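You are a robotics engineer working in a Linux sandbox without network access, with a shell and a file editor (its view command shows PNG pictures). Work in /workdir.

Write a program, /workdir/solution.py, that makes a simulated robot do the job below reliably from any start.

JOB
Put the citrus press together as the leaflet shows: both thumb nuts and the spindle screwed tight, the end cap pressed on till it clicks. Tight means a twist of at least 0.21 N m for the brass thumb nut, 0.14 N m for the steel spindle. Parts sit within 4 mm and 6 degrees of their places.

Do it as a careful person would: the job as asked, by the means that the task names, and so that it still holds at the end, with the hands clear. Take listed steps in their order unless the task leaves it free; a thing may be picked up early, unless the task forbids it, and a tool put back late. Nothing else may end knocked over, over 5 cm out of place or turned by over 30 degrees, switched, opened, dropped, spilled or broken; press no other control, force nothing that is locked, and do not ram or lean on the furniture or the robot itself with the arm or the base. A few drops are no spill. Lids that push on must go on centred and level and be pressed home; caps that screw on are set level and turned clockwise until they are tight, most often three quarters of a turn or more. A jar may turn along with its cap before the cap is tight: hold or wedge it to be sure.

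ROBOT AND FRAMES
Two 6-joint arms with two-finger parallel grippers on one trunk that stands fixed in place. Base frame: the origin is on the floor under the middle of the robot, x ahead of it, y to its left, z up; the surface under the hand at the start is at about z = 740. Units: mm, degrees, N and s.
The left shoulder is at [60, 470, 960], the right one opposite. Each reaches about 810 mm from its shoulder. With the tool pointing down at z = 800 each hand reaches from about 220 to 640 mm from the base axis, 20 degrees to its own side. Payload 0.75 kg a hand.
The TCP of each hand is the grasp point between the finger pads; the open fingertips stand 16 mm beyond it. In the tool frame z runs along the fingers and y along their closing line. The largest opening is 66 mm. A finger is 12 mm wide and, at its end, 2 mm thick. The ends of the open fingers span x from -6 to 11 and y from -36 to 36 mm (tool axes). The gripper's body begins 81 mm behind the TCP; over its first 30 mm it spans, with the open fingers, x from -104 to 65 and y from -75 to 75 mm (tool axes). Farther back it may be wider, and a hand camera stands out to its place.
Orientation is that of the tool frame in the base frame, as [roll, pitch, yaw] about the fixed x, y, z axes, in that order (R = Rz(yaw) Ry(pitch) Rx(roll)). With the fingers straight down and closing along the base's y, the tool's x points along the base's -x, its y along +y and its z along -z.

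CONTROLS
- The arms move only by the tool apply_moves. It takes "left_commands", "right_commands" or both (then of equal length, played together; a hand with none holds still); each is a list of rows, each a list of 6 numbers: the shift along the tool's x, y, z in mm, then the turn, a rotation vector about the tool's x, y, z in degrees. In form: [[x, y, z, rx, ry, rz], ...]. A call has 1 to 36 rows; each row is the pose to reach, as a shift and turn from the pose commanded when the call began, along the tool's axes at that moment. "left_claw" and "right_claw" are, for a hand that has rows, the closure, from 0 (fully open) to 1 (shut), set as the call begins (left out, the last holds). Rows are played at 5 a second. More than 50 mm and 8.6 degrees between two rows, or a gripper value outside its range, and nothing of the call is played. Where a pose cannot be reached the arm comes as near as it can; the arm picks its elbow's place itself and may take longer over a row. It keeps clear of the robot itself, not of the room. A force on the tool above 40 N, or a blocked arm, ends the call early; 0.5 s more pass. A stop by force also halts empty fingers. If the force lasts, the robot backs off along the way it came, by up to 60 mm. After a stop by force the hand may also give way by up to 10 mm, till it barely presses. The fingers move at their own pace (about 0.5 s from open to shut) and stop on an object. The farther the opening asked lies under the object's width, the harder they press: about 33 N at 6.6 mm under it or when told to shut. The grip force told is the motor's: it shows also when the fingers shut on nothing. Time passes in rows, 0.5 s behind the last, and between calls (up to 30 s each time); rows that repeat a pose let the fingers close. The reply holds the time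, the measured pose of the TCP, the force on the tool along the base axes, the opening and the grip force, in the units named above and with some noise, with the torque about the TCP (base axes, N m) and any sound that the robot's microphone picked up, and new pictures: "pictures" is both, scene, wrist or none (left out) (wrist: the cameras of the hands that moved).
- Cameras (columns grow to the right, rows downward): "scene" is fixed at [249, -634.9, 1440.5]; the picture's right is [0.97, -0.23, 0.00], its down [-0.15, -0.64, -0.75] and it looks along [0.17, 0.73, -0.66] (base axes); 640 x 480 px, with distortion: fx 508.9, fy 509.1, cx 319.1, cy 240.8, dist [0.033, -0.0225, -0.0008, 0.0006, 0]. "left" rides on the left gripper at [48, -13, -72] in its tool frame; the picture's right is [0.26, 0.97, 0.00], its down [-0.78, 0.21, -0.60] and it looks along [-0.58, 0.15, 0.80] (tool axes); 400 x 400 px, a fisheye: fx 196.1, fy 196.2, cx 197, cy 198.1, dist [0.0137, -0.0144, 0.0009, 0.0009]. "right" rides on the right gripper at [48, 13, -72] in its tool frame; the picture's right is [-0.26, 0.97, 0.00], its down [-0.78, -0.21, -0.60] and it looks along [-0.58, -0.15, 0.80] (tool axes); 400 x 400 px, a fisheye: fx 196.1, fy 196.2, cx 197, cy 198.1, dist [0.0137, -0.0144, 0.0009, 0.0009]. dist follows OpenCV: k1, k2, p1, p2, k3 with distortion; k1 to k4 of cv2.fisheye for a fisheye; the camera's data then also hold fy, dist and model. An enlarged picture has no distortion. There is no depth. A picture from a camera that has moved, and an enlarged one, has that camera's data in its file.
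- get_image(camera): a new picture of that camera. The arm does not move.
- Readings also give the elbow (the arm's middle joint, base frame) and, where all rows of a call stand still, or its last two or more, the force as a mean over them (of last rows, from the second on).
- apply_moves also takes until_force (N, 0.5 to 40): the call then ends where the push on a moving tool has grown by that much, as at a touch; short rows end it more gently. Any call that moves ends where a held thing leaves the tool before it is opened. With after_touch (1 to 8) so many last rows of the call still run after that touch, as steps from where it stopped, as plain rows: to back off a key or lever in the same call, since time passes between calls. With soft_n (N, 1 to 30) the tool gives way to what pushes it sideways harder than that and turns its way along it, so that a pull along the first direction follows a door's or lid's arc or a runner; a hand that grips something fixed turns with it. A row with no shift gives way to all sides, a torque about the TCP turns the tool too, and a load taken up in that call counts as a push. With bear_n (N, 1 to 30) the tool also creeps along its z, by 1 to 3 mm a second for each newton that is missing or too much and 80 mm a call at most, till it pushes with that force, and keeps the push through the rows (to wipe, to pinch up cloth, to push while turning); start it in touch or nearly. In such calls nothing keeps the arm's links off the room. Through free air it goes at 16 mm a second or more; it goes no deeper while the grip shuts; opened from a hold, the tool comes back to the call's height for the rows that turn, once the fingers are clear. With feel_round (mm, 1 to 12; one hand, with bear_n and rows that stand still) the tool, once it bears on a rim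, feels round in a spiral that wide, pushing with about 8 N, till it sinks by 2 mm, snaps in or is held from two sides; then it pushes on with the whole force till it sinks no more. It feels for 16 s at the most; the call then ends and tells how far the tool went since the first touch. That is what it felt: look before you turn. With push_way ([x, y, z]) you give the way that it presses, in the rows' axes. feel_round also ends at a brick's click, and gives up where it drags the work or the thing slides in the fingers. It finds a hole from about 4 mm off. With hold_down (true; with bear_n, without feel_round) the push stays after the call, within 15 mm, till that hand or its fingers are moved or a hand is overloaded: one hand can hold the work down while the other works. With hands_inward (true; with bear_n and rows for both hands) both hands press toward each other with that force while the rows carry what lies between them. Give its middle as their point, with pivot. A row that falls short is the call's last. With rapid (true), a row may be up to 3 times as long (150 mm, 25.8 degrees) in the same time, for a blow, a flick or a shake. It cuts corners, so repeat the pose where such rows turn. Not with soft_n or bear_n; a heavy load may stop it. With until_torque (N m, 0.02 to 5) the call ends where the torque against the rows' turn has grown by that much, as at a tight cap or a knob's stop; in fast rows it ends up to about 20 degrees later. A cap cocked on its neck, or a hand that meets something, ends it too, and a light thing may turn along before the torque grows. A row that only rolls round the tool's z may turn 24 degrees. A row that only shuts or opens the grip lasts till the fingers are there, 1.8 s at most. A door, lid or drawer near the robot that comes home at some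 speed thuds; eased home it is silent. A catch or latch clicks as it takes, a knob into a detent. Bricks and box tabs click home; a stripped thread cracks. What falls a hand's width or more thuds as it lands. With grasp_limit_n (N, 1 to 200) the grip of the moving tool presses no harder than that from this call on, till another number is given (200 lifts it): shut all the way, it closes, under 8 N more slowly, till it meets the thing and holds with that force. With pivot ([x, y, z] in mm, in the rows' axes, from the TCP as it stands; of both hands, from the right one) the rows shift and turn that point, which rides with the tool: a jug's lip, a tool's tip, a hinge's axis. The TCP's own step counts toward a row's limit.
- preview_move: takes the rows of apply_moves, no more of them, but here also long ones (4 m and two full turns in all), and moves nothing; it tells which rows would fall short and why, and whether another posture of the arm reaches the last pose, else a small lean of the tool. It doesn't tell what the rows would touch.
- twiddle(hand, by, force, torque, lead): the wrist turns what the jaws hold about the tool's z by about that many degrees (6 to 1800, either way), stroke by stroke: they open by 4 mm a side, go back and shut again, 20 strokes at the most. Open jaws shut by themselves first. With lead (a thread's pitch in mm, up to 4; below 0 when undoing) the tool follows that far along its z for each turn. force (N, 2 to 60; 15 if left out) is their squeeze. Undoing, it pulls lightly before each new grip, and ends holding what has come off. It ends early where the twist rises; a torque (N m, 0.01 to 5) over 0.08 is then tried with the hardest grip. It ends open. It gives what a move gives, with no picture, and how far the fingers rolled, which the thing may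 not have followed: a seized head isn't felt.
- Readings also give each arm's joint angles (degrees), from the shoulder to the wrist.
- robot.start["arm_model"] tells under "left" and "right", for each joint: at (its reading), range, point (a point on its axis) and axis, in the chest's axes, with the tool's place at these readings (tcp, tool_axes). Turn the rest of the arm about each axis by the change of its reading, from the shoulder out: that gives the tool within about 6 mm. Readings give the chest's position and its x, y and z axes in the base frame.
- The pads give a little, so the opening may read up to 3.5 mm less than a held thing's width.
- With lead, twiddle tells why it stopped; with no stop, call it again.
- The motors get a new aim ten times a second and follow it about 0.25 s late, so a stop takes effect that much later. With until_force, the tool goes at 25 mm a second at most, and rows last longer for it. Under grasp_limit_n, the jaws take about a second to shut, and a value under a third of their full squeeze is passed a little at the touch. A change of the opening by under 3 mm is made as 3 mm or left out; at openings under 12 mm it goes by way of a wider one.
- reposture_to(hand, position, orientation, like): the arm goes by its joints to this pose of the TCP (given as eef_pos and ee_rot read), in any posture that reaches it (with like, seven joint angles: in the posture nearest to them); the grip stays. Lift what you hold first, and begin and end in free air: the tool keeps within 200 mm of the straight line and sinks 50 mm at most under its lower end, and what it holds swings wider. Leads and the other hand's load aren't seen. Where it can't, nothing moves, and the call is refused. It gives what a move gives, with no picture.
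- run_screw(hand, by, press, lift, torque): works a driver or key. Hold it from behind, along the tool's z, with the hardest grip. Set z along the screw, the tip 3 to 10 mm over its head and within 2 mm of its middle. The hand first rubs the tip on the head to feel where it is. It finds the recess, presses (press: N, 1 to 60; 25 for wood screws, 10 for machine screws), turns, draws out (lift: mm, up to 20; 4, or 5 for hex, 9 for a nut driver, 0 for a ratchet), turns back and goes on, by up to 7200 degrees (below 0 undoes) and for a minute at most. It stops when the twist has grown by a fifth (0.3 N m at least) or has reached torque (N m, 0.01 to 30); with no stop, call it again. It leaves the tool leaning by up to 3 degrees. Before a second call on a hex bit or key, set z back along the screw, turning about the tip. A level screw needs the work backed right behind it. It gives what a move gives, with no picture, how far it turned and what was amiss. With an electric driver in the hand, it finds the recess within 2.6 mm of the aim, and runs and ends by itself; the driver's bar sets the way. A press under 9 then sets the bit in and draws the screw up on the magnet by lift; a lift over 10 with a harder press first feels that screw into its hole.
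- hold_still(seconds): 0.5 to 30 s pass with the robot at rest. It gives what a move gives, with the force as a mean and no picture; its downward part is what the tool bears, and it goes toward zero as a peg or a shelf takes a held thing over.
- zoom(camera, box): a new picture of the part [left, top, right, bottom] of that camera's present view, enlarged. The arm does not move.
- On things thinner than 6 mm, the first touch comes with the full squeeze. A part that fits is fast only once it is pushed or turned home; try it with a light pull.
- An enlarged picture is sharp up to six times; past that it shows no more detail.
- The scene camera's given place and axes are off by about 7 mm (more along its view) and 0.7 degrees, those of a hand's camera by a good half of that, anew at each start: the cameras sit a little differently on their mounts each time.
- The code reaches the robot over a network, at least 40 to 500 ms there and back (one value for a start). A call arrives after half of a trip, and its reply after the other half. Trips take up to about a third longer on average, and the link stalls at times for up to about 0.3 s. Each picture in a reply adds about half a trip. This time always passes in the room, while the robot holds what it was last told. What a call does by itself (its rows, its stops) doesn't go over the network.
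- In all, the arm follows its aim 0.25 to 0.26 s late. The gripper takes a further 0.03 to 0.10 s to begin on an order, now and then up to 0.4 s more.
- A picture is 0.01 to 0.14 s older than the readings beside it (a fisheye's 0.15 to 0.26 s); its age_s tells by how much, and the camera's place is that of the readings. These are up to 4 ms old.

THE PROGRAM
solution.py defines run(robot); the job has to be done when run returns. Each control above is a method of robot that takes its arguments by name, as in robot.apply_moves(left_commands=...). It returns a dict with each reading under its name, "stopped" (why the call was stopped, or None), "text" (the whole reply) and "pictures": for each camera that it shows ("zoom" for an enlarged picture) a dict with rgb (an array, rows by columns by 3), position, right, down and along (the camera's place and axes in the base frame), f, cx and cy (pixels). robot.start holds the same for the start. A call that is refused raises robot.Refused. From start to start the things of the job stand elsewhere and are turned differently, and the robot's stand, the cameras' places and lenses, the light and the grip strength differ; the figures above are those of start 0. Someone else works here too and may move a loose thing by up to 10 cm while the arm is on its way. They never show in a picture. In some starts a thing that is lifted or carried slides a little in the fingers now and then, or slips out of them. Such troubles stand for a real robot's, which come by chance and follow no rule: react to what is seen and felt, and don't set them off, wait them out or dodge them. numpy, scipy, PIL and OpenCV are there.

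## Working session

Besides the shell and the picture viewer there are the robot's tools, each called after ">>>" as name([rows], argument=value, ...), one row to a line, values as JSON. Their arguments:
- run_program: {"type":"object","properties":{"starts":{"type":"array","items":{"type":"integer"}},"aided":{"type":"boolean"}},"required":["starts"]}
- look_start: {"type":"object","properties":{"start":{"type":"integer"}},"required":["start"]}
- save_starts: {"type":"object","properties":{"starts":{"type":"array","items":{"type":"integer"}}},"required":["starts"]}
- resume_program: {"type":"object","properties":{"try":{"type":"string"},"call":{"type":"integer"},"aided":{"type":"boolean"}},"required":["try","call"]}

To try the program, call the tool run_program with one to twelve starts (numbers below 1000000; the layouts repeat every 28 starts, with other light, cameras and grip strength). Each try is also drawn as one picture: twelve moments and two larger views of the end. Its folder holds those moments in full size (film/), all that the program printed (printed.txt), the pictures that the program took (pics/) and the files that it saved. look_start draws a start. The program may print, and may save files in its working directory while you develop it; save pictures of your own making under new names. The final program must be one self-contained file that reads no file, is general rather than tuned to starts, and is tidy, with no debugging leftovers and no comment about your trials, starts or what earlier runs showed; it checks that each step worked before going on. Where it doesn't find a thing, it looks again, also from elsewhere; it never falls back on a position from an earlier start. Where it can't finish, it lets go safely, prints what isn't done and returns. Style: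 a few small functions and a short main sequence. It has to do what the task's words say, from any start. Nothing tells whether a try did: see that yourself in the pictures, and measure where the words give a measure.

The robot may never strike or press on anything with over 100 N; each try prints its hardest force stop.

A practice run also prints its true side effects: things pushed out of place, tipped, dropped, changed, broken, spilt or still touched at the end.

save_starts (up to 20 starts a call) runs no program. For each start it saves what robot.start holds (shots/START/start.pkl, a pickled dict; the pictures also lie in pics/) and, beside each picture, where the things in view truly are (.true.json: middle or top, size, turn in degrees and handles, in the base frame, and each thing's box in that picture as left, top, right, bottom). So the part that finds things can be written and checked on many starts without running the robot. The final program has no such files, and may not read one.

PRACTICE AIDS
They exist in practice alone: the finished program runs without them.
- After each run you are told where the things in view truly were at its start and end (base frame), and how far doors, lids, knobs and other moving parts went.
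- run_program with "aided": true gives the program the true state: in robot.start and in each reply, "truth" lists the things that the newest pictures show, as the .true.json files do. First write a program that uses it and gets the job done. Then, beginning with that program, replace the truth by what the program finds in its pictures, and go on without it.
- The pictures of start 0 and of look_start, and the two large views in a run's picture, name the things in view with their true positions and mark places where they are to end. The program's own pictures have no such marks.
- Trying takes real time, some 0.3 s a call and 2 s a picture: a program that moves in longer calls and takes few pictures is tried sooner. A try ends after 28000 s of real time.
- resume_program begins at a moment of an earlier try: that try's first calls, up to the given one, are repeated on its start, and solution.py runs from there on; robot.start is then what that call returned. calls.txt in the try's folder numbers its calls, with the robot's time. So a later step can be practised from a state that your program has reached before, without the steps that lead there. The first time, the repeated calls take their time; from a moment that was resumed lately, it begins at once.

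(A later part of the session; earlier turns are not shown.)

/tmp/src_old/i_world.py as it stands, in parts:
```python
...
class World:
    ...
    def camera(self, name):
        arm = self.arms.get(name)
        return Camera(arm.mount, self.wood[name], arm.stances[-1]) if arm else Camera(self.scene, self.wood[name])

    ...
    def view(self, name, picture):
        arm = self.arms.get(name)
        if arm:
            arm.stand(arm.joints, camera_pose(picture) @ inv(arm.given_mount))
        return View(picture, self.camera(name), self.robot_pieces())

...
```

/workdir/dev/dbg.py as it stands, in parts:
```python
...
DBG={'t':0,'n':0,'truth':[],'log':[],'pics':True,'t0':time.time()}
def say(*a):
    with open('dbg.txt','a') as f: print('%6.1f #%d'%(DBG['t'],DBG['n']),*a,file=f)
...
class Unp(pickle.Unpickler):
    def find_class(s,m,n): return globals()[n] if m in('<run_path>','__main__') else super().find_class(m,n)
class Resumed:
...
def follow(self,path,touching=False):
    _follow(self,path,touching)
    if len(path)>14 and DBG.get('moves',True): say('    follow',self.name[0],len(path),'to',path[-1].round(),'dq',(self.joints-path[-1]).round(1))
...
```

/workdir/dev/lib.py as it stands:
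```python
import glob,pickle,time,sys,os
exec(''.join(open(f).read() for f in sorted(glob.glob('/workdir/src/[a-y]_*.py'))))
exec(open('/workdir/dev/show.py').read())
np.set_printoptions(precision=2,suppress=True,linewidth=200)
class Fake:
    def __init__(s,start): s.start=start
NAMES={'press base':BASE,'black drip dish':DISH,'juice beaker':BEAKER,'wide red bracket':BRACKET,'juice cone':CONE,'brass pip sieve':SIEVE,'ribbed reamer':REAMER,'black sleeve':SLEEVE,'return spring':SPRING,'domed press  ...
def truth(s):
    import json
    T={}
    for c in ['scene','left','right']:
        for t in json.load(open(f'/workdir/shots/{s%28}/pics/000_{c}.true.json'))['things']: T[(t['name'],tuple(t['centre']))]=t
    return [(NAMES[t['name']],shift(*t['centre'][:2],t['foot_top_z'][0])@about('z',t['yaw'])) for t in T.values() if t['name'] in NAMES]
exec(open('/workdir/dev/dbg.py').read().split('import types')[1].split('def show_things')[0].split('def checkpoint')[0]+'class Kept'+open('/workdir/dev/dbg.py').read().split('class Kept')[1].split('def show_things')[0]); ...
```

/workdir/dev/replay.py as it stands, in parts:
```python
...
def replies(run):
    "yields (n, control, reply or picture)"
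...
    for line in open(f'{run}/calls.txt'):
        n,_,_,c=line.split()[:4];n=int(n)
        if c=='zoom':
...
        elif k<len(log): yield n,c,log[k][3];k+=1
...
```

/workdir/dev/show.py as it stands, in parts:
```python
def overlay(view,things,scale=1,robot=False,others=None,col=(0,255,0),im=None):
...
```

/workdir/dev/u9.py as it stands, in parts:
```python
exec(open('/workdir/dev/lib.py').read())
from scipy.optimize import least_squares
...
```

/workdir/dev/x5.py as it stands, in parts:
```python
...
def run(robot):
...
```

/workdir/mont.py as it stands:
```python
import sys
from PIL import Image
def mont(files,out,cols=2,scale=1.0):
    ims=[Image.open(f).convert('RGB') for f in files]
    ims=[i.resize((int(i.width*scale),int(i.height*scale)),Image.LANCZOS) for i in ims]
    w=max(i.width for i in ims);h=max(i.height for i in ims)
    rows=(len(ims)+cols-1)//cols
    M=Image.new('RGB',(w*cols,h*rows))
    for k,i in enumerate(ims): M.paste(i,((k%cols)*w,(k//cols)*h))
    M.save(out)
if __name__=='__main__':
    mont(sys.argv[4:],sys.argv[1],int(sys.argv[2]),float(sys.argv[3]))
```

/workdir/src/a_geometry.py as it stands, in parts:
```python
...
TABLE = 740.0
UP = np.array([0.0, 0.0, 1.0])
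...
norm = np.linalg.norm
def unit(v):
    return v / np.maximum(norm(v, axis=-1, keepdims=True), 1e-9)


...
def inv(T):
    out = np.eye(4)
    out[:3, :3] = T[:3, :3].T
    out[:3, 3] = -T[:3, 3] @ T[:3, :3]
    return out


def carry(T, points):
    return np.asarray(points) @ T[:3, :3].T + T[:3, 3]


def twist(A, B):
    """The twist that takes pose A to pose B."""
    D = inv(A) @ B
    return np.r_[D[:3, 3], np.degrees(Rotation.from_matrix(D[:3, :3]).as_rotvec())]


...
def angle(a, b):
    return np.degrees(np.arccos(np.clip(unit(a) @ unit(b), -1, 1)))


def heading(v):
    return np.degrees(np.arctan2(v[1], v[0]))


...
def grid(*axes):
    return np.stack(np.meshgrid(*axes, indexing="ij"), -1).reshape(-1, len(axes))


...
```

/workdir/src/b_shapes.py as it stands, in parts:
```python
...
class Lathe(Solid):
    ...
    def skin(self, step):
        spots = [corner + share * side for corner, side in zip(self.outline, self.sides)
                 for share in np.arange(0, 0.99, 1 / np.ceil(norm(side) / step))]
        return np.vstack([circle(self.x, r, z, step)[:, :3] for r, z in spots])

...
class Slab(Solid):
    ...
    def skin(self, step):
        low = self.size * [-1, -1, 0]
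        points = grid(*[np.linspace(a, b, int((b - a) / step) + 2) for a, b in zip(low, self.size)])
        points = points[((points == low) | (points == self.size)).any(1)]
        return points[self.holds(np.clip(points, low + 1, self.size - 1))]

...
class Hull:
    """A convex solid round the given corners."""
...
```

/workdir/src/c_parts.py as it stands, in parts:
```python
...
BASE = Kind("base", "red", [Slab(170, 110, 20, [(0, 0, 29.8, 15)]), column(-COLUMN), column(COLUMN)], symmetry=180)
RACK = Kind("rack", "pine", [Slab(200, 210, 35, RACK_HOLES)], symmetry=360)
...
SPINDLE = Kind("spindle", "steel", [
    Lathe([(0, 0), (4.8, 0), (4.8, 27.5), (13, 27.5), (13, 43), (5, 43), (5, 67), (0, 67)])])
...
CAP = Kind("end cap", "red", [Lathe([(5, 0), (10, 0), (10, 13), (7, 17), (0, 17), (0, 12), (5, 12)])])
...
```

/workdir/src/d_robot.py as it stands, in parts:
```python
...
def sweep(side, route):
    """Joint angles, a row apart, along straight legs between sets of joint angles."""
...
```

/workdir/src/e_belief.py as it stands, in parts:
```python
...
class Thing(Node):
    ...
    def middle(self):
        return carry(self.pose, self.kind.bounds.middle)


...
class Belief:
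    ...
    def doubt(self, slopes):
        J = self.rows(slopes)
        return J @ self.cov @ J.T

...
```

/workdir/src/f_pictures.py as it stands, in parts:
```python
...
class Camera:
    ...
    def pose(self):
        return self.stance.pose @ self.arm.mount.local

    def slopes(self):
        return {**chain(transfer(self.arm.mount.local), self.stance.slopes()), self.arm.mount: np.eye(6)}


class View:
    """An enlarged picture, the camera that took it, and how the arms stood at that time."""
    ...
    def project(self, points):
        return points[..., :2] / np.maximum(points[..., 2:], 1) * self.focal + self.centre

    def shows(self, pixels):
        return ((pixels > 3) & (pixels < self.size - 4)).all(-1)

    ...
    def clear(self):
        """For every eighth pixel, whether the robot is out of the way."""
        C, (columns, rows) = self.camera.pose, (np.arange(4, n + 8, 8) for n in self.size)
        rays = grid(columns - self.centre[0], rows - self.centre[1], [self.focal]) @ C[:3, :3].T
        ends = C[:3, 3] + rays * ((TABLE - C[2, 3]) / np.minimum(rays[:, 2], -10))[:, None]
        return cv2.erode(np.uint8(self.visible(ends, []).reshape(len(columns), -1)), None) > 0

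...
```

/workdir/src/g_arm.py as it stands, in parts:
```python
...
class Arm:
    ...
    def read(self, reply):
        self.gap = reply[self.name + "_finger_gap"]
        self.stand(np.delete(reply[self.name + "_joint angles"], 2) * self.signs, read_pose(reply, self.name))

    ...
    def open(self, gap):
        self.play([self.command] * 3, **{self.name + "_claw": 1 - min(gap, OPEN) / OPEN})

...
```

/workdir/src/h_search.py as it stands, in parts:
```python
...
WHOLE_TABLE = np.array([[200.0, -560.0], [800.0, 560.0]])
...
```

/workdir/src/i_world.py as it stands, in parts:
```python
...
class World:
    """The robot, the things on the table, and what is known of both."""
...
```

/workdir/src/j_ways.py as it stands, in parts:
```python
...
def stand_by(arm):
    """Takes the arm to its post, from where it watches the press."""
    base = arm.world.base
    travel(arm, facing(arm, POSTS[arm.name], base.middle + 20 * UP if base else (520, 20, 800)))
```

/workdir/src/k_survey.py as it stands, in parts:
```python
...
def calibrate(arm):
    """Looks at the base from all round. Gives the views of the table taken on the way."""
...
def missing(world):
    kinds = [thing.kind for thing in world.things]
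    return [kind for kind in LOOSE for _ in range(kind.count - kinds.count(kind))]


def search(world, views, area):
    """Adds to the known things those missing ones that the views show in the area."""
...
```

>>> run_program(starts=[3,4,5,8,10,11,17,19])

```text
start 3: the program ran to its end; ended at 103 s after 111 calls; force stops 0; side effects: none; picture: runs/014_start3/film.png
truly, at the start (base frame, mm): press base middle [599.0, 124.0, 857.0], turned -161.0 degrees; black drip dish middle [655.0, 445.0, 747.0], turned -11.0 degrees; juice beaker middle [745.0, 404.0, 770.0], turned 118.0 degrees; wide red bracket middle [530.0, 370.0, 744.0], turned -90.0 degrees; juice cone middle [325.0, -68.0, 755.0], turned 119.0 degrees; brass pip sieve middle [367.0, -88.0, 748.0], turned -107.0 degrees; ribbed reamer middle [328.0, -203.0, 757.0], turned -19.0 degrees; black sleeve middle [382.0, 65.0, 782.0], turned -179.0 degrees; return spring middle [446.0, 87.0, 767.0], turned 122.0 degrees; black sleeve middle [415.0, -229.0, 782.0], turned -162.0 degrees; return spring middle [640.0, 12.0, 767.0], turned 116.0 degrees; domed press plate middle [439.0, 348.0, 751.0], turned -83.0 degrees; narrow red bridge middle [345.0, 309.0, 747.0], turned -89.0 degrees; black handwheel middle [438.0, 205.0, 746.0], turned 40.0 degrees; brass thumb nut middle [712.0, 258.0, 747.0], turned -66.0 degrees; brass thumb nut middle [604.0, 329.0, 747.0], turned -162.0 degrees
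truly, at the end (base frame, mm): press base middle [599.0, 124.0, 857.0], turned -161.0 degrees; black drip dish middle [655.0, 445.0, 747.0], turned -11.0 degrees; juice beaker middle [745.0, 404.0, 770.0], turned 118.0 degrees; wide red bracket middle [530.0, 370.0, 744.0], turned -90.0 degrees; juice cone middle [325.0, -68.0, 755.0], turned 119.0 degrees; brass pip sieve middle [367.0, -88.0, 748.0], turned -107.0 degrees; ribbed reamer middle [328.0, -203.0, 757.0], turned -19.0 degrees; black sleeve middle [382.0, 65.0, 782.0], turned -179.0 degrees; return spring middle [446.0, 87.0, 767.0], turned 122.0 degrees; black sleeve middle [415.0, -229.0, 782.0], turned -162.0 degrees; return spring middle [640.0, 12.0, 767.0], turned 116.0 degrees; domed press plate middle [439.0, 348.0, 751.0], turned -83.0 degrees; narrow red bridge middle [345.0, 309.0, 747.0], turned -89.0 degrees; black handwheel middle [438.0, 205.0, 746.0], turned 40.0 degrees; brass thumb nut middle [712.0, 258.0, 747.0], turned -66.0 degrees; brass thumb nut middle [604.0, 329.0, 747.0], turned -162.0 degrees

start 4: the program ran to its end; ended at 98 s after 107 calls; force stops 0; side effects: none; picture: runs/014_start4/film.png
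truly, at the start (base frame, mm): press base middle [566.0, -73.0, 857.0], turned 9.0 degrees; black drip dish middle [692.0, 280.0, 747.0], turned 47.0 degrees; juice beaker middle [600.0, 151.0, 770.0], turned -92.0 degrees; wide red bracket middle [480.0, 220.0, 744.0], turned -90.0 degrees; juice cone middle [313.0, -208.0, 770.0], turned 54.0 degrees; brass pip sieve middle [292.0, -205.0, 748.0], turned -79.0 degrees; ribbed reamer middle [428.0, -111.0, 757.0], turned 167.0 degrees; black sleeve middle [663.0, -321.0, 782.0], turned 53.0 degrees; return spring middle [546.0, 23.0, 767.0], turned -27.0 degrees; black sleeve middle [639.0, -216.0, 782.0], turned -134.0 degrees; return spring middle [275.0, -378.0, 767.0], turned -138.0 degrees; domed press plate middle [388.0, 236.0, 751.0], turned -101.0 degrees; narrow red bridge middle [294.0, 256.0, 747.0], turned 75.0 degrees; black handwheel middle [354.0, 56.0, 746.0], turned 1.0 degrees; brass thumb nut middle [384.0, -17.0, 747.0], turned -144.0 degrees; brass thumb nut middle [438.0, 94.0, 747.0], turned 83.0 degrees
truly, at the end (base frame, mm): press base middle [566.0, -73.0, 857.0], turned 9.0 degrees; black drip dish middle [692.0, 280.0, 747.0], turned 47.0 degrees; juice beaker middle [600.0, 151.0, 770.0], turned -92.0 degrees; wide red bracket middle [480.0, 220.0, 744.0], turned -90.0 degrees; juice cone middle [313.0, -208.0, 770.0], turned 54.0 degrees; brass pip sieve middle [292.0, -205.0, 748.0], turned -79.0 degrees; ribbed reamer middle [428.0, -111.0, 757.0], turned 167.0 degrees; black sleeve middle [663.0, -321.0, 782.0], turned 53.0 degrees; return spring middle [546.0, 23.0, 767.0], turned -27.0 degrees; black sleeve middle [639.0, -216.0, 782.0], turned -134.0 degrees; return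 spring middle [275.0, -378.0, 767.0], turned -138.0 degrees; domed press plate middle [388.0, 236.0, 751.0], turned -101.0 degrees; narrow red bridge middle [294.0, 256.0, 747.0], turned 75.0 degrees; black handwheel middle [354.0, 56.0, 746.0], turned 1.0 degrees; brass thumb nut middle [384.0, -17.0, 747.0], turned -144.0 degrees; brass thumb nut middle [438.0, 94.0, 747.0], turned 83.0 degrees

start 5: the program ran to its end; ended at 113 s after 107 calls; force stops 0; side effects: none; picture: runs/014_start5/film.png
truly, at the start (base frame, mm): press base middle [483.0, -44.0, 857.0], turned -87.0 degrees; black drip dish middle [612.0, 225.0, 747.0], turned -18.0 degrees; juice beaker middle [595.0, -20.0, 770.0], turned 14.0 degrees; wide red bracket middle [522.0, 145.0, 744.0], turned 97.0 degrees; juice cone middle [608.0, -125.0, 754.0], turned -61.0 degrees; brass pip sieve middle [353.0, -89.0, 748.0], turned 94.0 degrees; ribbed reamer middle [289.0, -262.0, 757.0], turned -54.0 degrees; black sleeve middle [358.0, -402.0, 782.0], turned -31.0 degrees; return spring middle [343.0, -322.0, 767.0], turned -109.0 degrees; black sleeve middle [689.0, -133.0, 782.0], turned -149.0 degrees; return spring middle [366.0, -168.0, 767.0], turned 3.0 degrees; domed press plate middle [394.0, 192.0, 751.0], turned -90.0 degrees; narrow red bridge middle [274.0, 137.0, 747.0], turned 93.0 degrees; black handwheel middle [303.0, 0.0, 746.0], turned -68.0 degrees; brass thumb nut middle [647.0, 80.0, 747.0], turned 108.0 degrees; brass thumb nut middle [381.0, 29.0, 747.0], turned 6.0 degrees
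truly, at the end (base frame, mm): press base middle [483.0, -44.0, 857.0], turned -87.0 degrees; black drip dish middle [612.0, 225.0, 747.0], turned -18.0 degrees; juice beaker middle [595.0, -20.0, 770.0], turned 14.0 degrees; wide red bracket middle [522.0, 145.0, 744.0], turned 97.0 degrees; juice cone middle [608.0, -125.0, 754.0], turned -61.0 degrees; brass pip sieve middle [353.0, -89.0, 748.0], turned 94.0 degrees; ribbed reamer middle [289.0, -262.0, 757.0], turned -54.0 degrees; black sleeve middle [358.0, -402.0, 782.0], turned -31.0 degrees; return spring middle [343.0, -322.0, 767.0], turned -109.0 degrees; black sleeve middle [689.0, -133.0, 782.0], turned -149.0 degrees; return spring middle [366.0, -168.0, 767.0], turned 3.0 degrees; domed press plate middle [394.0, 192.0, 751.0], turned -90.0 degrees; narrow red bridge middle [274.0, 137.0, 747.0], turned 93.0 degrees; black handwheel middle [303.0, 0.0, 746.0], turned -68.0 degrees; brass thumb nut middle [647.0, 80.0, 747.0], turned 108.0 degrees; brass thumb nut middle [381.0, 29.0, 747.0], turned 6.0 degrees

start 8: the program ran to its end; ended at 157 s after 107 calls; force stops 0; side effects: none; picture: runs/014_start8/film.png
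truly, at the start (base frame, mm): press base middle [480.0, -21.0, 857.0], turned -88.0 degrees; black drip dish middle [636.0, 261.0, 747.0], turned -155.0 degrees; juice beaker middle [645.0, 71.0, 770.0], turned 163.0 degrees; wide red bracket middle [504.0, 268.0, 744.0], turned -111.0 degrees; juice cone middle [638.0, -267.0, 755.0], turned 66.0 degrees; brass pip sieve middle [336.0, -172.0, 748.0], turned 152.0 degrees; ribbed reamer middle [367.0, -395.0, 757.0], turned 77.0 degrees; black sleeve middle [614.0, -22.0, 782.0], turned -153.0 degrees; return spring middle [336.0, -74.0, 767.0], turned 143.0 degrees; black sleeve middle [552.0, -388.0, 782.0], turned -52.0 degrees; return spring middle [624.0, -117.0, 767.0], turned -5.0 degrees; domed press plate middle [377.0, 183.0, 751.0], turned -85.0 degrees; narrow red bridge middle [309.0, 229.0, 747.0], turned -92.0 degrees; black handwheel middle [287.0, 16.0, 746.0], turned -176.0 degrees; brass thumb nut middle [353.0, -26.0, 747.0], turned 99.0 degrees; brass thumb nut middle [251.0, 211.0, 747.0], turned -23.0 degrees
truly, at the end (base frame, mm): press base middle [480.0, -21.0, 857.0], turned -88.0 degrees; black drip dish middle [636.0, 261.0, 747.0], turned -155.0 degrees; juice beaker middle [645.0, 71.0, 770.0], turned 163.0 degrees; wide red bracket middle [504.0, 268.0, 744.0], turned -111.0 degrees; juice cone middle [638.0, -267.0, 755.0], turned 66.0 degrees; brass pip sieve middle [336.0, -172.0, 748.0], turned 152.0 degrees; ribbed reamer middle [367.0, -395.0, 757.0], turned 77.0 degrees; black sleeve middle [614.0, -22.0, 782.0], turned -153.0 degrees; return spring middle [336.0, -74.0, 767.0], turned 143.0 degrees; black sleeve middle [552.0, -388.0, 782.0], turned -52.0 degrees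; return spring middle [624.0, -117.0, 767.0], turned -5.0 degrees; domed press plate middle [377.0, 183.0, 751.0], turned -85.0 degrees; narrow red bridge middle [309.0, 229.0, 747.0], turned -92.0 degrees; black handwheel middle [287.0, 16.0, 746.0], turned -176.0 degrees; brass thumb nut middle [353.0, -26.0, 747.0], turned 99.0 degrees; brass thumb nut middle [251.0, 211.0, 747.0], turned -23.0 degrees

start 10: the program ran to its end; ended at 91 s after 106 calls; force stops 0; side effects: none; picture: runs/014_start10/film.png
truly, at the start (base frame, mm): press base middle [559.0, 53.0, 857.0], turned 168.0 degrees; black drip dish middle [585.0, 285.0, 747.0], turned -173.0 degrees; juice beaker middle [585.0, 182.0, 770.0], turned -61.0 degrees; wide red bracket middle [474.0, 228.0, 744.0], turned -91.0 degrees; juice cone middle [596.0, -116.0, 754.0], turned 170.0 degrees; brass pip sieve middle [466.0, -86.0, 748.0], turned -180.0 degrees; ribbed reamer middle [296.0, -6.0, 757.0], turned 39.0 degrees; black sleeve middle [398.0, -106.0, 782.0], turned -125.0 degrees; return spring middle [410.0, -2.0, 767.0], turned 73.0 degrees; black sleeve middle [656.0, -195.0, 782.0], turned 120.0 degrees; return spring middle [321.0, -361.0, 767.0], turned -126.0 degrees; domed press plate middle [393.0, 267.0, 751.0], turned -88.0 degrees; narrow red bridge middle [289.0, 281.0, 747.0], turned -113.0 degrees; black handwheel middle [319.0, -139.0, 746.0], turned 149.0 degrees; brass thumb nut middle [415.0, 63.0, 747.0], turned 175.0 degrees; brass thumb nut middle [524.0, -131.0, 747.0], turned -9.0 degrees
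truly, at the end (base frame, mm): press base middle [559.0, 53.0, 857.0], turned 168.0 degrees; black drip dish middle [585.0, 285.0, 747.0], turned -173.0 degrees; juice beaker middle [585.0, 182.0, 770.0], turned -61.0 degrees; wide red bracket middle [474.0, 228.0, 744.0], turned -91.0 degrees; juice cone middle [596.0, -116.0, 754.0], turned 170.0 degrees; brass pip sieve middle [466.0, -86.0, 748.0], turned -180.0 degrees; ribbed reamer middle [296.0, -6.0, 757.0], turned 39.0 degrees; black sleeve middle [398.0, -106.0, 782.0], turned -125.0 degrees; return spring middle [410.0, -2.0, 767.0], turned 73.0 degrees; black sleeve middle [656.0, -195.0, 782.0], turned 120.0 degrees; return spring middle [321.0, -361.0, 767.0], turned -126.0 degrees; domed press plate middle [393.0, 267.0, 751.0], turned -88.0 degrees; narrow red bridge middle [289.0, 281.0, 747.0], turned -113.0 degrees; black handwheel middle [319.0, -139.0, 746.0], turned 149.0 degrees; brass thumb nut middle [415.0, 63.0, 747.0], turned 175.0 degrees; brass thumb nut middle [524.0, -131.0, 747.0], turned -9.0 degrees

start 11: the program ran to its end; ended at 92 s after 106 calls; force stops 0; side effects: none; picture: runs/014_start11/film.png
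truly, at the start (base frame, mm): press base middle [608.0, -78.0, 857.0], turned -92.0 degrees; black drip dish middle [443.0, 51.0, 747.0], turned -37.0 degrees; juice beaker middle [483.0, -68.0, 770.0], turned 132.0 degrees; wide red bracket middle [554.0, 216.0, 744.0], turned -126.0 degrees; juice cone middle [368.0, -412.0, 754.0], turned -131.0 degrees; brass pip sieve middle [366.0, -239.0, 748.0], turned -161.0 degrees; ribbed reamer middle [367.0, -309.0, 757.0], turned -4.0 degrees; black sleeve middle [338.0, -134.0, 782.0], turned 125.0 degrees; return spring middle [432.0, -308.0, 767.0], turned -150.0 degrees; black sleeve middle [628.0, -278.0, 787.0], turned 160.0 degrees; return spring middle [432.0, -206.0, 767.0], turned 150.0 degrees; domed press plate middle [423.0, 189.0, 751.0], turned -87.0 degrees; narrow red bridge middle [358.0, 168.0, 747.0], turned -91.0 degrees; black handwheel middle [400.0, -449.0, 746.0], turned -74.0 degrees; brass thumb nut middle [560.0, 71.0, 747.0], turned -19.0 degrees; brass thumb nut middle [445.0, -149.0, 747.0], turned -28.0 degrees
truly, at the end (base frame, mm): press base middle [608.0, -78.0, 857.0], turned -92.0 degrees; black drip dish middle [443.0, 51.0, 747.0], turned -37.0 degrees; juice beaker middle [483.0, -68.0, 770.0], turned 132.0 degrees; wide red bracket middle [554.0, 216.0, 744.0], turned -126.0 degrees; juice cone middle [368.0, -412.0, 754.0], turned -131.0 degrees; brass pip sieve middle [366.0, -239.0, 748.0], turned -161.0 degrees; ribbed reamer middle [367.0, -309.0, 757.0], turned -4.0 degrees; black sleeve middle [338.0, -134.0, 782.0], turned 125.0 degrees; return spring middle [432.0, -308.0, 767.0], turned -150.0 degrees; black sleeve middle [628.0, -278.0, 787.0], turned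 160.0 degrees; return spring middle [432.0, -206.0, 767.0], turned 150.0 degrees; domed press plate middle [423.0, 189.0, 751.0], turned -87.0 degrees; narrow red bridge middle [358.0, 168.0, 747.0], turned -91.0 degrees; black handwheel middle [400.0, -449.0, 746.0], turned -74.0 degrees; brass thumb nut middle [560.0, 71.0, 747.0], turned -19.0 degrees; brass thumb nut middle [445.0, -149.0, 747.0], turned -28.0 degrees

start 17: the program ran to its end; ended at 100 s after 112 calls; force stops 0; side effects: none; picture: runs/014_start17/film.png
truly, at the start (base frame, mm): press base middle [480.0, 75.0, 857.0], turned -89.0 degrees; black drip dish middle [601.0, 135.0, 747.0], turned -116.0 degrees; juice beaker middle [641.0, 286.0, 770.0], turned -84.0 degrees; wide red bracket middle [459.0, 272.0, 744.0], turned -89.0 degrees; juice cone middle [649.0, -230.0, 755.0], turned -78.0 degrees; brass pip sieve middle [326.0, -132.0, 748.0], turned -101.0 degrees; ribbed reamer middle [267.0, -272.0, 757.0], turned 6.0 degrees; black sleeve middle [549.0, -111.0, 787.0], turned -108.0 degrees; return spring middle [615.0, 70.0, 767.0], turned 174.0 degrees; black sleeve middle [646.0, 7.0, 782.0], turned 60.0 degrees; return spring middle [295.0, -67.0, 767.0], turned 154.0 degrees; domed press plate middle [629.0, 400.0, 751.0], turned -27.0 degrees; narrow red bridge middle [310.0, 339.0, 747.0], turned -65.0 degrees; black handwheel middle [311.0, 31.0, 746.0], turned 166.0 degrees; brass thumb nut middle [319.0, 136.0, 747.0], turned 152.0 degrees; brass thumb nut middle [546.0, 290.0, 747.0], turned 110.0 degrees
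truly, at the end (base frame, mm): press base middle [480.0, 75.0, 857.0], turned -89.0 degrees; black drip dish middle [601.0, 135.0, 747.0], turned -116.0 degrees; juice beaker middle [641.0, 286.0, 770.0], turned -84.0 degrees; wide red bracket middle [459.0, 272.0, 744.0], turned -89.0 degrees; juice cone middle [649.0, -230.0, 755.0], turned -78.0 degrees; brass pip sieve middle [326.0, -132.0, 748.0], turned -101.0 degrees; ribbed reamer middle [267.0, -272.0, 757.0], turned 6.0 degrees; black sleeve middle [549.0, -111.0, 787.0], turned -108.0 degrees; return spring middle [615.0, 70.0, 767.0], turned 174.0 degrees; black sleeve middle [646.0, 7.0, 782.0], turned 60.0 degrees; return spring middle [295.0, -67.0, 767.0], turned 154.0 degrees; domed press plate middle [629.0, 400.0, 751.0], turned -27.0 degrees; narrow red bridge middle [310.0, 339.0, 747.0], turned -65.0 degrees; black handwheel middle [311.0, 31.0, 746.0], turned 166.0 degrees; brass thumb nut middle [319.0, 136.0, 747.0], turned 152.0 degrees; brass thumb nut middle [546.0, 290.0, 747.0], turned 110.0 degrees

start 19: the program ran to its end; ended at 100 s after 106 calls; force stops 0; side effects: none; picture: runs/014_start19/film.png
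truly, at the start (base frame, mm): press base middle [540.0, -32.0, 857.0], turned 32.0 degrees; black drip dish middle [479.0, 365.0, 747.0], turned -26.0 degrees; juice beaker middle [626.0, 127.0, 770.0], turned -94.0 degrees; wide red bracket middle [503.0, 202.0, 744.0], turned -110.0 degrees; juice cone middle [635.0, -220.0, 755.0], turned -78.0 degrees; brass pip sieve middle [324.0, -227.0, 748.0], turned -93.0 degrees; ribbed reamer middle [280.0, -326.0, 757.0], turned -102.0 degrees; black sleeve middle [288.0, -378.0, 782.0], turned -156.0 degrees; return spring middle [283.0, -38.0, 767.0], turned 13.0 degrees; black sleeve middle [741.0, -252.0, 782.0], turned -7.0 degrees; return spring middle [358.0, -298.0, 767.0], turned -171.0 degrees; domed press plate middle [334.0, 310.0, 751.0], turned -40.0 degrees; narrow red bridge middle [298.0, 100.0, 747.0], turned 116.0 degrees; black handwheel middle [367.0, -121.0, 746.0], turned 86.0 degrees; brass thumb nut middle [416.0, 100.0, 747.0], turned 92.0 degrees; brass thumb nut middle [620.0, 246.0, 747.0], turned -92.0 degrees
truly, at the end (base frame, mm): press base middle [540.0, -32.0, 857.0], turned 32.0 degrees; black drip dish middle [479.0, 365.0, 747.0], turned -26.0 degrees; juice beaker middle [626.0, 127.0, 770.0], turned -94.0 degrees; wide red bracket middle [503.0, 202.0, 744.0], turned -110.0 degrees; juice cone middle [635.0, -220.0, 755.0], turned -78.0 degrees; brass pip sieve middle [324.0, -227.0, 748.0], turned -93.0 degrees; ribbed reamer middle [280.0, -326.0, 757.0], turned -102.0 degrees; black sleeve middle [288.0, -378.0, 782.0], turned -156.0 degrees; return spring middle [283.0, -38.0, 767.0], turned 13.0 degrees; black sleeve middle [741.0, -252.0, 782.0], turned -7.0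 degrees; return spring middle [358.0, -298.0, 767.0], turned -171.0 degrees; domed press plate middle [334.0, 310.0, 751.0], turned -40.0 degrees; narrow red bridge middle [298.0, 100.0, 747.0], turned 116.0 degrees; black handwheel middle [367.0, -121.0, 746.0], turned 86.0 degrees; brass thumb nut middle [416.0, 100.0, 747.0], turned 92.0 degrees; brass thumb nut middle [620.0, 246.0, 747.0], turned -92.0 degrees
```

```bash
cd /workdir && for s in 3 4 5 8 10 11 17 19; do tail -1 runs/014_start$s/dbg.txt; done; cat > dev/s1.py <<'E'
exec(open('/workdir/dev/lib.py').read())
View.__getstate__=lambda s:{k:v for k,v in s.__dict__.items() if k not in('ridges','clear')}
def load(s,run='014'):
    w,n,views=Unp(open(glob.glob(f'/workdir/runs/{run}_start{s}/ck_views.pkl')[0],'rb')).load();return w,views
def report(w,s):
    T=truth(s);out=[]
    for k,P in T:
        d=[norm(t.middle[:2]-P[:2,3]) for t in w.things if t.kind is k]
        if not d or min(d)>6: out.append('%s %s'%(k.name,'MISSING' if not d else 'off %.0f'%min(d)))
    return out
def ortho(w,views,z=10,res=1.0):
    xs,ys=np.arange(800,200,-res),np.arange(560,-560,-res);cells=grid(xs,ys,[TABLE+z]);im=np.zeros((len(cells),3));best=np.zeros(len(cells))
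    for v in views:
        px=v.project(carry(inv(v.camera.pose),cells));x,y=np.clip(px+.5,0,v.size-1).astype(int).T;ok=v.shows(px)&v.clear[x//8,y//8]
        q=unit(v.camera.pose[:3,3]-cells)[:,2]*ok;m=q>best;im[m]=v.image[y[m],x[m]];best[m]=q[m]
    im=np.uint8(im.reshape(len(xs),len(ys),3)).copy()
    for t in w.things:
        u=np.int32([(560-t.middle[1])/res,(800-t.middle[0])/res]);H=Hull(carry(t.pose,t.kind.skin[:, :]*[1,1,1])[:,:2]);P=H.corners[ConvexHull(H.corners).vertices]
        cv2.polylines(im,[np.int32(np.c_[560-P[:,1],800-P[:,0]]/res)],True,(0,255,0));cv2.putText(im,t.kind.name.split()[-1][:5],tuple(u+[8,-8]),0,.4,(0,0,255),1)
    return im
if __name__=='__main__':
  for s in map(int,sys.argv[1:]):
    w,views=load(s);t0=time.time();search(w,views,WHOLE_TABLE)
    print(s,len(views),'%.0f s'%(time.time()-t0),[k.name for k in missing(w)],report(w,s),[(t.kind.name,t.middle.round(),round(angle(t.pose[:3,2],UP))) for t in w.things if t.kind in(SPINDLE,CAP,RACK) or t.pose[2,2]<.99 or t.pose[2,3]>TABLE+2],flush=True)
    cv2.imwrite(f'/tmp/o{s}.png',ortho(w,views)[...,::-1])
E
(python3 dev/s1.py 3 4 5 8 > /tmp/p1 2>&1 &  python3 dev/s1.py 10 11 17 19 > /tmp/p2 2>&1; wait; cat /tmp/p1 /tmp/p2)
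```

```text
 103.0 #111 real 90 s cpu 7 s
  98.4 #107 real 85 s cpu 6 s
 113.3 #107 real 90 s cpu 7 s
 156.3 #107 real 106 s cpu 6 s
  90.6 #106 real 81 s cpu 6 s
  92.5 #106 real 85 s cpu 6 s
  99.5 #112 real 94 s cpu 7 s
  99.9 #106 real 85 s cpu 6 s
3 46 66 s ['spindle'] [] [('rack', array([ 559., -120.,  758.]), 0), ('end cap', array([374., 170., 749.]), 0)]
4 48 70 s ['pip sieve', 'spindle'] ['pip sieve MISSING'] [('rack', array([ 504., -273.,  758.]), 0), ('end cap', array([371., 127., 749.]), 0), ('juice cone', array([ 312., -210.,  771.]), 1)]
5 48 43 s [] [] [('rack', array([ 501., -272.,  757.]), 0), ('end cap', array([460., 287., 748.]), 0), ('spindle', array([ 289., -361.,  773.]), 0)]
8 47 52 s [] ['base off 22', 'drip dish off 23', 'beaker off 28', 'bracket off 28', 'juice cone off 468', 'pip sieve off 15', 'reamer off 13', 'sleeve off 26', 'spring off 17', 'sleeve off 20', 'spring off 24', 'press plate off 23', 'bridge off 23', 'handwheel off 17', 'thumb nut off 18', 'thumb nut off 22'] [('rack', array([ 503., -250.,  758.]), 0), ('end cap', array([370.,  45., 749.]), 0), ('spindle', array([ 316., -283.,  755.]), 92), ('juice cone', array([276.,  30., 755.]), 177)]
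10 47 52 s [] ['sleeve off 273'] [('rack', array([ 506., -269.,  757.]), 0), ('end cap', array([361.,  97., 748.]), 0), ('spindle', array([ 300., -277.,  773.]), 0)]
11 48 57 s [] ['sleeve off 322'] [('rack', array([ 571., -335.,  757.]), 0), ('end cap', array([ 736., -241.,  748.]), 0), ('spindle', array([ 550., -423.,  778.]), 2)]
17 46 65 s ['spindle'] ['base off 7', 'drip dish off 7', 'beaker off 7', 'bracket off 7', 'juice cone off 426', 'pip sieve off 7', 'reamer off 8', 'sleeve off 8', 'spring off 9', 'sleeve off 8', 'press plate off 6', 'bridge off 6', 'thumb nut off 6'] [('rack', array([ 502., -177.,  757.]), 0), ('end cap', array([387., 191., 748.]), 0), ('juice cone', array([309.,  26., 754.]), 180), ('sleeve', array([ 546., -118.,  788.]), 1)]
19 47 53 s [] ['base off 7', 'drip dish off 11', 'beaker off 9', 'bracket off 9', 'juice cone off 282', 'sleeve off 8', 'press plate off 10', 'bridge off 7', 'thumb nut off 9', 'thumb nut off 10'] [('rack', array([ 506., -288.,  757.]), 0), ('end cap', array([395., -11., 748.]), 0), ('spindle', array([ 356., -368.,  753.]), 90), ('juice cone', array([ 370., -122.,  754.]), 178)]
```

```bash
cd /workdir && python3 mont.py /tmp/m.png 1 1 /tmp/o8.png /tmp/o3.png; cat runs/014_start8/dbg.txt; cut -c1-150 runs/014_start8/calls.txt | grep -v zoom | head -60
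```

```text
 156.3 #107 CHECKPOINT views
 156.3 #107 real 106 s cpu 6 s
1 1.6 s apply_moves
2 3.4 s apply_moves
3 7.4 s apply_moves
4 8.7 s reposture_to
5 11.9 s apply_moves
6 13.1 s reposture_to
7 16.8 s apply_moves
25 34.1 s apply_moves
32 41.4 s apply_moves
39 48.7 s apply_moves
47 59.6 s apply_moves
48 61.2 s apply_moves
50 66.8 s apply_moves
51 71.7 s apply_moves
52 73.9 s apply_moves
54 79.9 s apply_moves
55 81.7 s apply_moves
57 86.0 s apply_moves
58 88.8 s apply_moves
75 104.6 s apply_moves
82 112.0 s apply_moves
89 119.1 s apply_moves
97 129.8 s apply_moves
98 131.4 s apply_moves
100 137.4 s apply_moves
101 142.3 s apply_moves
102 144.3 s apply_moves
104 150.3 s apply_moves
105 152.1 s apply_moves
107 156.3 s apply_moves
```

View /tmp/m.png

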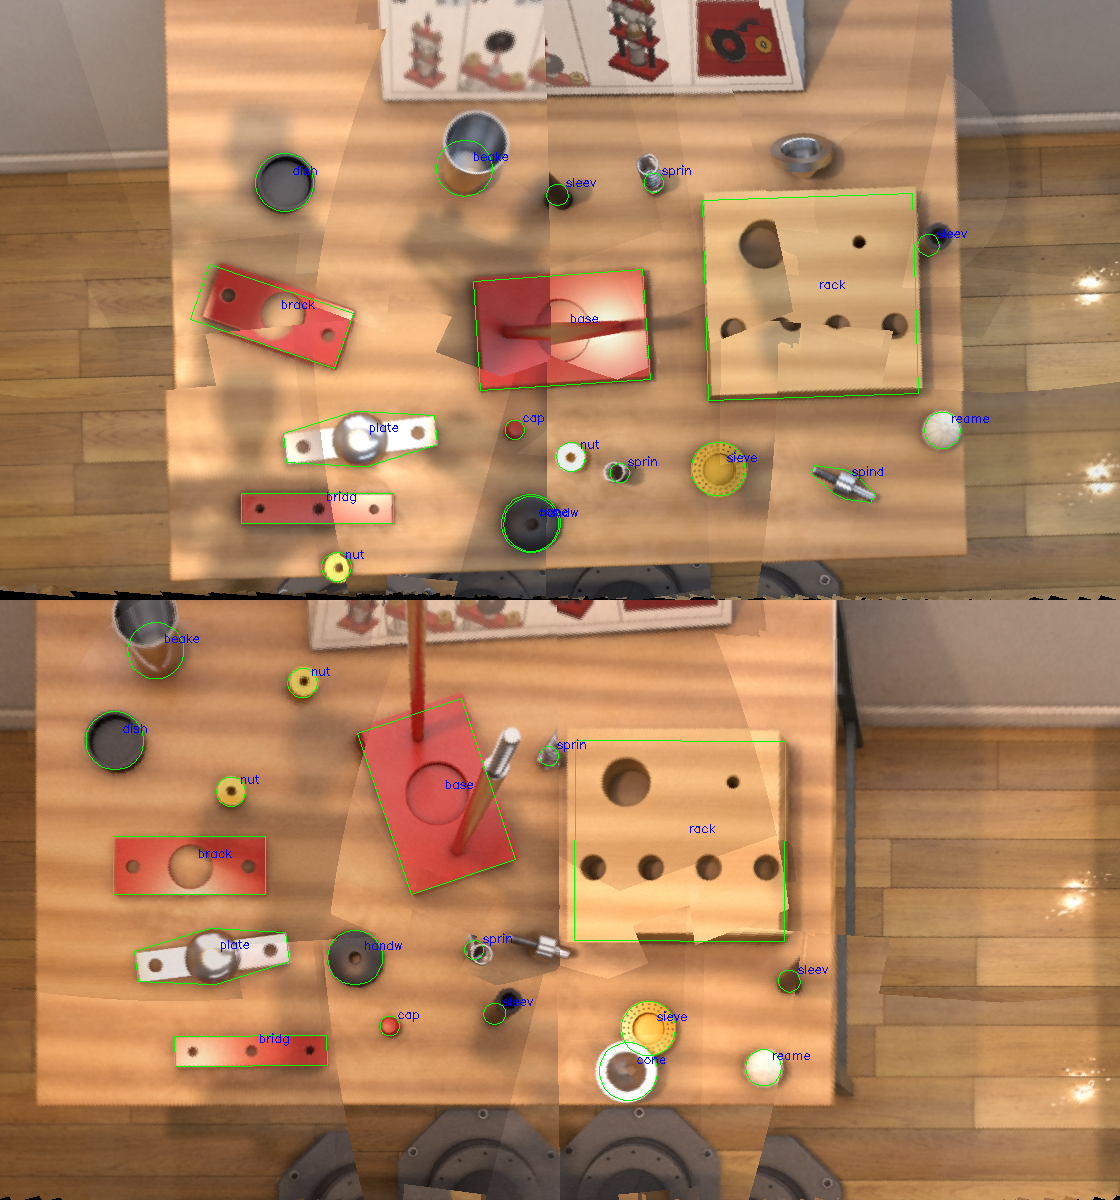

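```bash
cd /workdir && cat > /tmp/a.py <<'E'
exec(open('/workdir/dev/s1.py').read().split("if __name__")[0])
for s in (0,8,17,19):
    st=pickle.load(open(f'/workdir/shots/{s}/start.pkl','rb'));print(s,st['chest position'],st['chest axes'][0])
for s in (3,4,5,8,10,11,17,19):
    w,views=load(s);B=[P for k,P in truth(s) if k is BASE][0]
    print(s,'base err',(w.base.pose-B)[:2,3],'sd',np.sqrt(w.belief.doubt(w.base.slopes()).diagonal())[[0,1,5]])
    for a in w.arms: print('   ',a.name,a.offsets.value,a.give.value[1:3],twist(a.given_mount,a.mount.local),np.sqrt(w.belief.doubt({a.offsets:np.eye(6)}).diagonal()))
E
python3 /tmp/a.py
```

```text
0 [0.1, -0.0, 960.0] [1.0, 0.0004, 0.0]
8 [0.0, 0.1, 959.9] [1.0, 0.0, 0.0]
17 [0.0, 0.0, 959.9] [1.0, 0.0, 0.0]
19 [-0.1, 0.1, 960.0] [1.0, 0.0, 0.0]
3 base err [ 4.46 -0.51] sd [1.45 2.12 0.14]
    left [-0.05 -0.34  0.17 -0.28 -1.2   0.94] [0.02 0.01] [-0.4   2.65 -3.25  0.38 -0.14 -0.09] [0.18 0.44 0.45 0.2  0.24 0.43]
    right [-0.67 -0.04  0.3   1.49 -1.36  0.71] [-0.01 -0.  ] [ 2.99  1.47 -0.52 -0.12  0.15  0.07] [0.15 0.49 0.46 0.18 0.21 0.42]
4 base err [-0.95 -1.84] sd [1.39 1.9  0.13]
    left [ 0.   -0.21  0.16 -0.38 -0.23 -0.22] [0.01 0.  ] [ 2.56  2.13 -3.14 -0.04  0.39  0.23] [0.15 0.48 0.46 0.16 0.2  0.42]
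    right [ 0.39 -0.06  0.17 -1.56  0.57 -2.19] [-0.  0.] [-2.    3.44  0.71 -0.15  0.04  0.03] [0.17 0.42 0.45 0.19 0.19 0.43]
5 base err [-3.21 -1.9 ] sd [1.7  1.29 0.13]
    left [-0.92  0.03  0.07  2.21  0.16 -0.34] [0. 0.] [ 2.97  0.84 -1.17 -0.08  0.15  0.04] [0.15 0.44 0.45 0.15 0.2  0.42]
    right [-0.14  0.1  -0.19 -0.44  2.02  0.78] [-0. -0.] [-3.96  0.39  0.24 -0.26 -0.08  0.04] [0.16 0.44 0.46 0.16 0.2  0.42]
8 base err [-16.84  21.2 ] sd [4.15 4.13 0.52]
    left [-0.53 -2.57  3.44  3.62 -0.42 -0.06] [-0.04  0.01] [ 1.63  1.77  1.65  0.04 -0.01 -0.04] [0.48 1.36 1.67 0.46 0.93 0.9 ]
    right [ 2.47 -0.16 -0.28  0.52 -0.38 -1.  ] [0.01 0.  ] [ 2.89  2.36  1.28  0.21  0.09 -0.01] [0.52 0.43 0.46 0.15 0.2  0.43]
10 base err [1.78 0.66] sd [1.41 1.87 0.13]
    left [ 0.45  0.2   0.04 -0.62  0.07  3.4 ] [-0.01 -0.  ] [ 1.76  0.98 -4.46 -0.32  0.06  0.08] [0.17 0.44 0.44 0.17 0.21 0.43]
    right [-1.05 -0.05 -0.16  2.86  0.28 -2.04] [ 0.02 -0.  ] [-0.37  2.16  2.29  0.06  0.13  0.07] [0.15 0.48 0.46 0.16 0.21 0.42]
11 base err [ 2.53 -0.41] sd [2.13 1.44 0.14]
    left [ 0.09  0.41 -0.46  0.07  0.62 -0.12] [-0.02  0.  ] [-1.06 -3.14 -4.39  0.11  0.05  0.05] [0.16 0.49 0.45 0.18 0.21 0.42]
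    right [ 0.39  0.01 -0.25 -1.94  0.44 -1.06] [ 0.04 -0.  ] [ 0.8  -1.72 -4.87  0.2  -0.34 -0.28] [0.17 0.45 0.47 0.2  0.19 0.43]
17 base err [-1.33 -7.1 ] sd [1.8  1.31 0.13]
    left [ 0.47  0.13 -0.44 -2.64  0.08 -2.55] [ 0. -0.] [-3.27 -3.96 -4.34  0.13  0.09  0.07] [0.17 0.44 0.46 0.16 0.21 0.43]
    right [ 0.27  0.28 -0.48 -3.22  2.14  1.59] [0.01 0.03] [ 1.9   4.78  4.83 -0.23 -0.04 -0.03] [0.15 0.45 0.46 0.16 0.2  0.42]
19 base err [ 6.44 -2.9 ] sd [1.53 1.74 0.13]
    left [-2.44 -0.37  0.35  5.52 -4.02 -4.27] [0.03 0.  ] [-0.18  2.84 -0.05 -0.02 -0.02 -0.11] [0.15 0.46 0.46 0.16 0.21 0.42]
    right [-0.88 -0.49  0.42  0.79 -0.96  6.07] [0.04 0.01] [ 5.89  0.15 -3.67 -0.1  -0.26 -0.17] [0.16 0.44 0.44 0.16 0.2  0.42]
```

```bash
cd /workdir && cat dev/replay.py; cat dev/u4.py | head -30; ls runs/014_start8/pics | head -8; ls runs/014_start8/pics | wc -l
```

```text
import json
def replies(run):
    "yields (n, control, reply or picture)"
    log=[l for l in pickle.load(open(f'{run}/log.pkl','rb'))];k=0;files=iter(sorted(glob.glob(f'{run}/pics/*_zoom.json'),key=lambda f:int(f.split('/')[-1].split('_')[0])))
    for line in open(f'{run}/calls.txt'):
        n,_,_,c=line.split()[:4];n=int(n)
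        if c=='zoom':
            f=next(files);p=json.load(open(f));p['rgb']=cv2.imread(f[:-4]+'png')[...,::-1];yield n,c,p
        elif k<len(log): yield n,c,log[k][3];k+=1
def views_of(run,w,upto=10**9):
    for n,c,r in replies(run):
        if n>upto: break
        if c=='zoom':
            a=min(w.arms,key=lambda a:norm((tool_at(a.side,a.reading)@a.given_mount)[:3,3]-r['position']))
            a.stand(a.reading,camera_pose(r)@inv(a.given_mount));v=View(r,a);v.n=n;yield a,v
        else:
            for a in w.arms: a.read(r)
exec(open('/workdir/dev/lib.py').read());exec(open('/workdir/dev/replay.py').read())
st=pickle.load(open('/workdir/shots/1/start.pkl','rb'));w=World(Fake(st));run='runs/009_start1'
T0=[T for k,T in truth(1) if k is BASE][0]
looks={36,44,52,61,64,67,80,92,100,108,117,120,123};V=[];B=[];LK=[int(x) for x in sys.argv[1:]]
for a,v in views_of(run,w):
    V.append(v)
    if v.n in (LK):
        s=fit_freely(v,T0)
        if w.base is None: w.base=Thing(BASE);w.settle(w.base,T0@shift(15,-20),30,10)
        w.belief.measure(v.camera,w.base,s.pose,s.weight);B.append(v)
    if v.n in looks: w.refine(v,w.base);B.append(v)
def rep(m):
    print(m,'base',twist(T0,w.base.pose),'table',twist(shift(z=TABLE),w.table.pose)[2:5])
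    for a in w.arms: print('   ',a.offsets.value,a.give.value[1:3],twist(a.given_mount,a.mount.local),'st',np.std([twist(np.eye(4),s.local) for s in a.stances],0))
rep('first')
def reset():
    b=w.belief;b.nodes=[];b.cov=np.zeros((0,0))
    w.table.local=shift(z=TABLE);b.define(w.table,spread((0,0,.5),(.03,.03,0)))
    for a in w.arms:
        b.define(a.offsets,spread(3,3));a.give.value*=0;b.define(a.give,spread((0,.08,.08),0));b.define(a.mount,spread(3,.4))
        for s in a.stances: s.local=np.eye(4);b.define(s,STANCE_DOUBT)
    for t in w.things: w.settle(t,shift(z=TABLE-t.pose[2,3])@t.pose,3,2)
for k in range(2):
    reset()
    for v in B: 
        if not w.refine(v,w.base): print('miss',v.n)
    rep('again')
for k,T in truth(1):
    if k is not BASE: t=Thing(k);w.settle(t,w.base.pose@inv(T0)@T)
for v in V:
000_left.json
000_left.png
000_right.json
000_right.png
000_scene.json
000_scene.png
010_zoom.json
010_zoom.png
160
```

```bash
cd /workdir && cat >> dev/replay.py <<'E'
class Replay:
    "plays back a run's replies whatever is asked"
    class Refused(Exception): pass
    def __init__(s,run,start=None):
        s.start=start or pickle.load(open(f'/workdir/shots/{int(run.split("start")[-1].split("_")[0])}/start.pkl','rb'));s.it=replies(run)
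    def __getattr__(s,c):
        def f(**k):
            n,got,r=next(s.it)
            if got!=c: raise SystemExit(f'replay diverged at {n}: asked {c}, recorded {got}')
            return {'pictures':{'zoom':r}} if c=='zoom' else r
        return f
E
cat > /tmp/a.py <<'E'
exec(open('/workdir/dev/lib.py').read());exec(open('/workdir/dev/replay.py').read());exec(open('/workdir/dev/dbg.py').read())
os.makedirs('/tmp/r',exist_ok=True);os.chdir('/tmp/r');os.system('rm -f /tmp/r/*');DBG['moves']=False
_ff=fit_freely
def fit_freely(view,T):
    s=_ff(view,T);say('lock',T[:3,3],heading(T[:2,0]),s and (s.found,s.count));t=Thing(BASE);t.local=view.camera.pose@s.pose;cv2.imwrite('v%04d.jpg'%view.n,overlay(view,[t])[...,::-1]);return s
world=World(Replay('/workdir/runs/014_start8'))
for arm in world.arms: arm.follow(sweep(arm.side, [arm.joints, arm.joints - [0, 12, 0, 0, 0, 0]]))
for arm in world.arms: stand_by(arm)
calibrate(world.arms[0])
E
python3 /tmp/a.py; cat /tmp/r/dbg.txt; python3 mont.py /tmp/m.png 3 1 /tmp/r/v*.jpg
```

```text
  16.8 #15 lock [448.25 -28.25 740.  ] 94.5 (np.float32(0.58666986), 222)
  16.8 #16   look l r130 base 0.48 n422 s1.5
  34.1 #26   look l r130 X base 0.32 n460 s2.2
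  41.4 #33   look l r130 X base 0.86 n283 s5.7
  48.7 #40   look l r130 base 0.63 n204 s2.8
  61.2 #49   look l r130 X base 0.41 n702 s3.4
  73.9 #53   look l r130 X base 0.39 n669 s2.6
  81.7 #56   look l r130 X base 0.38 n528 s3.8
```

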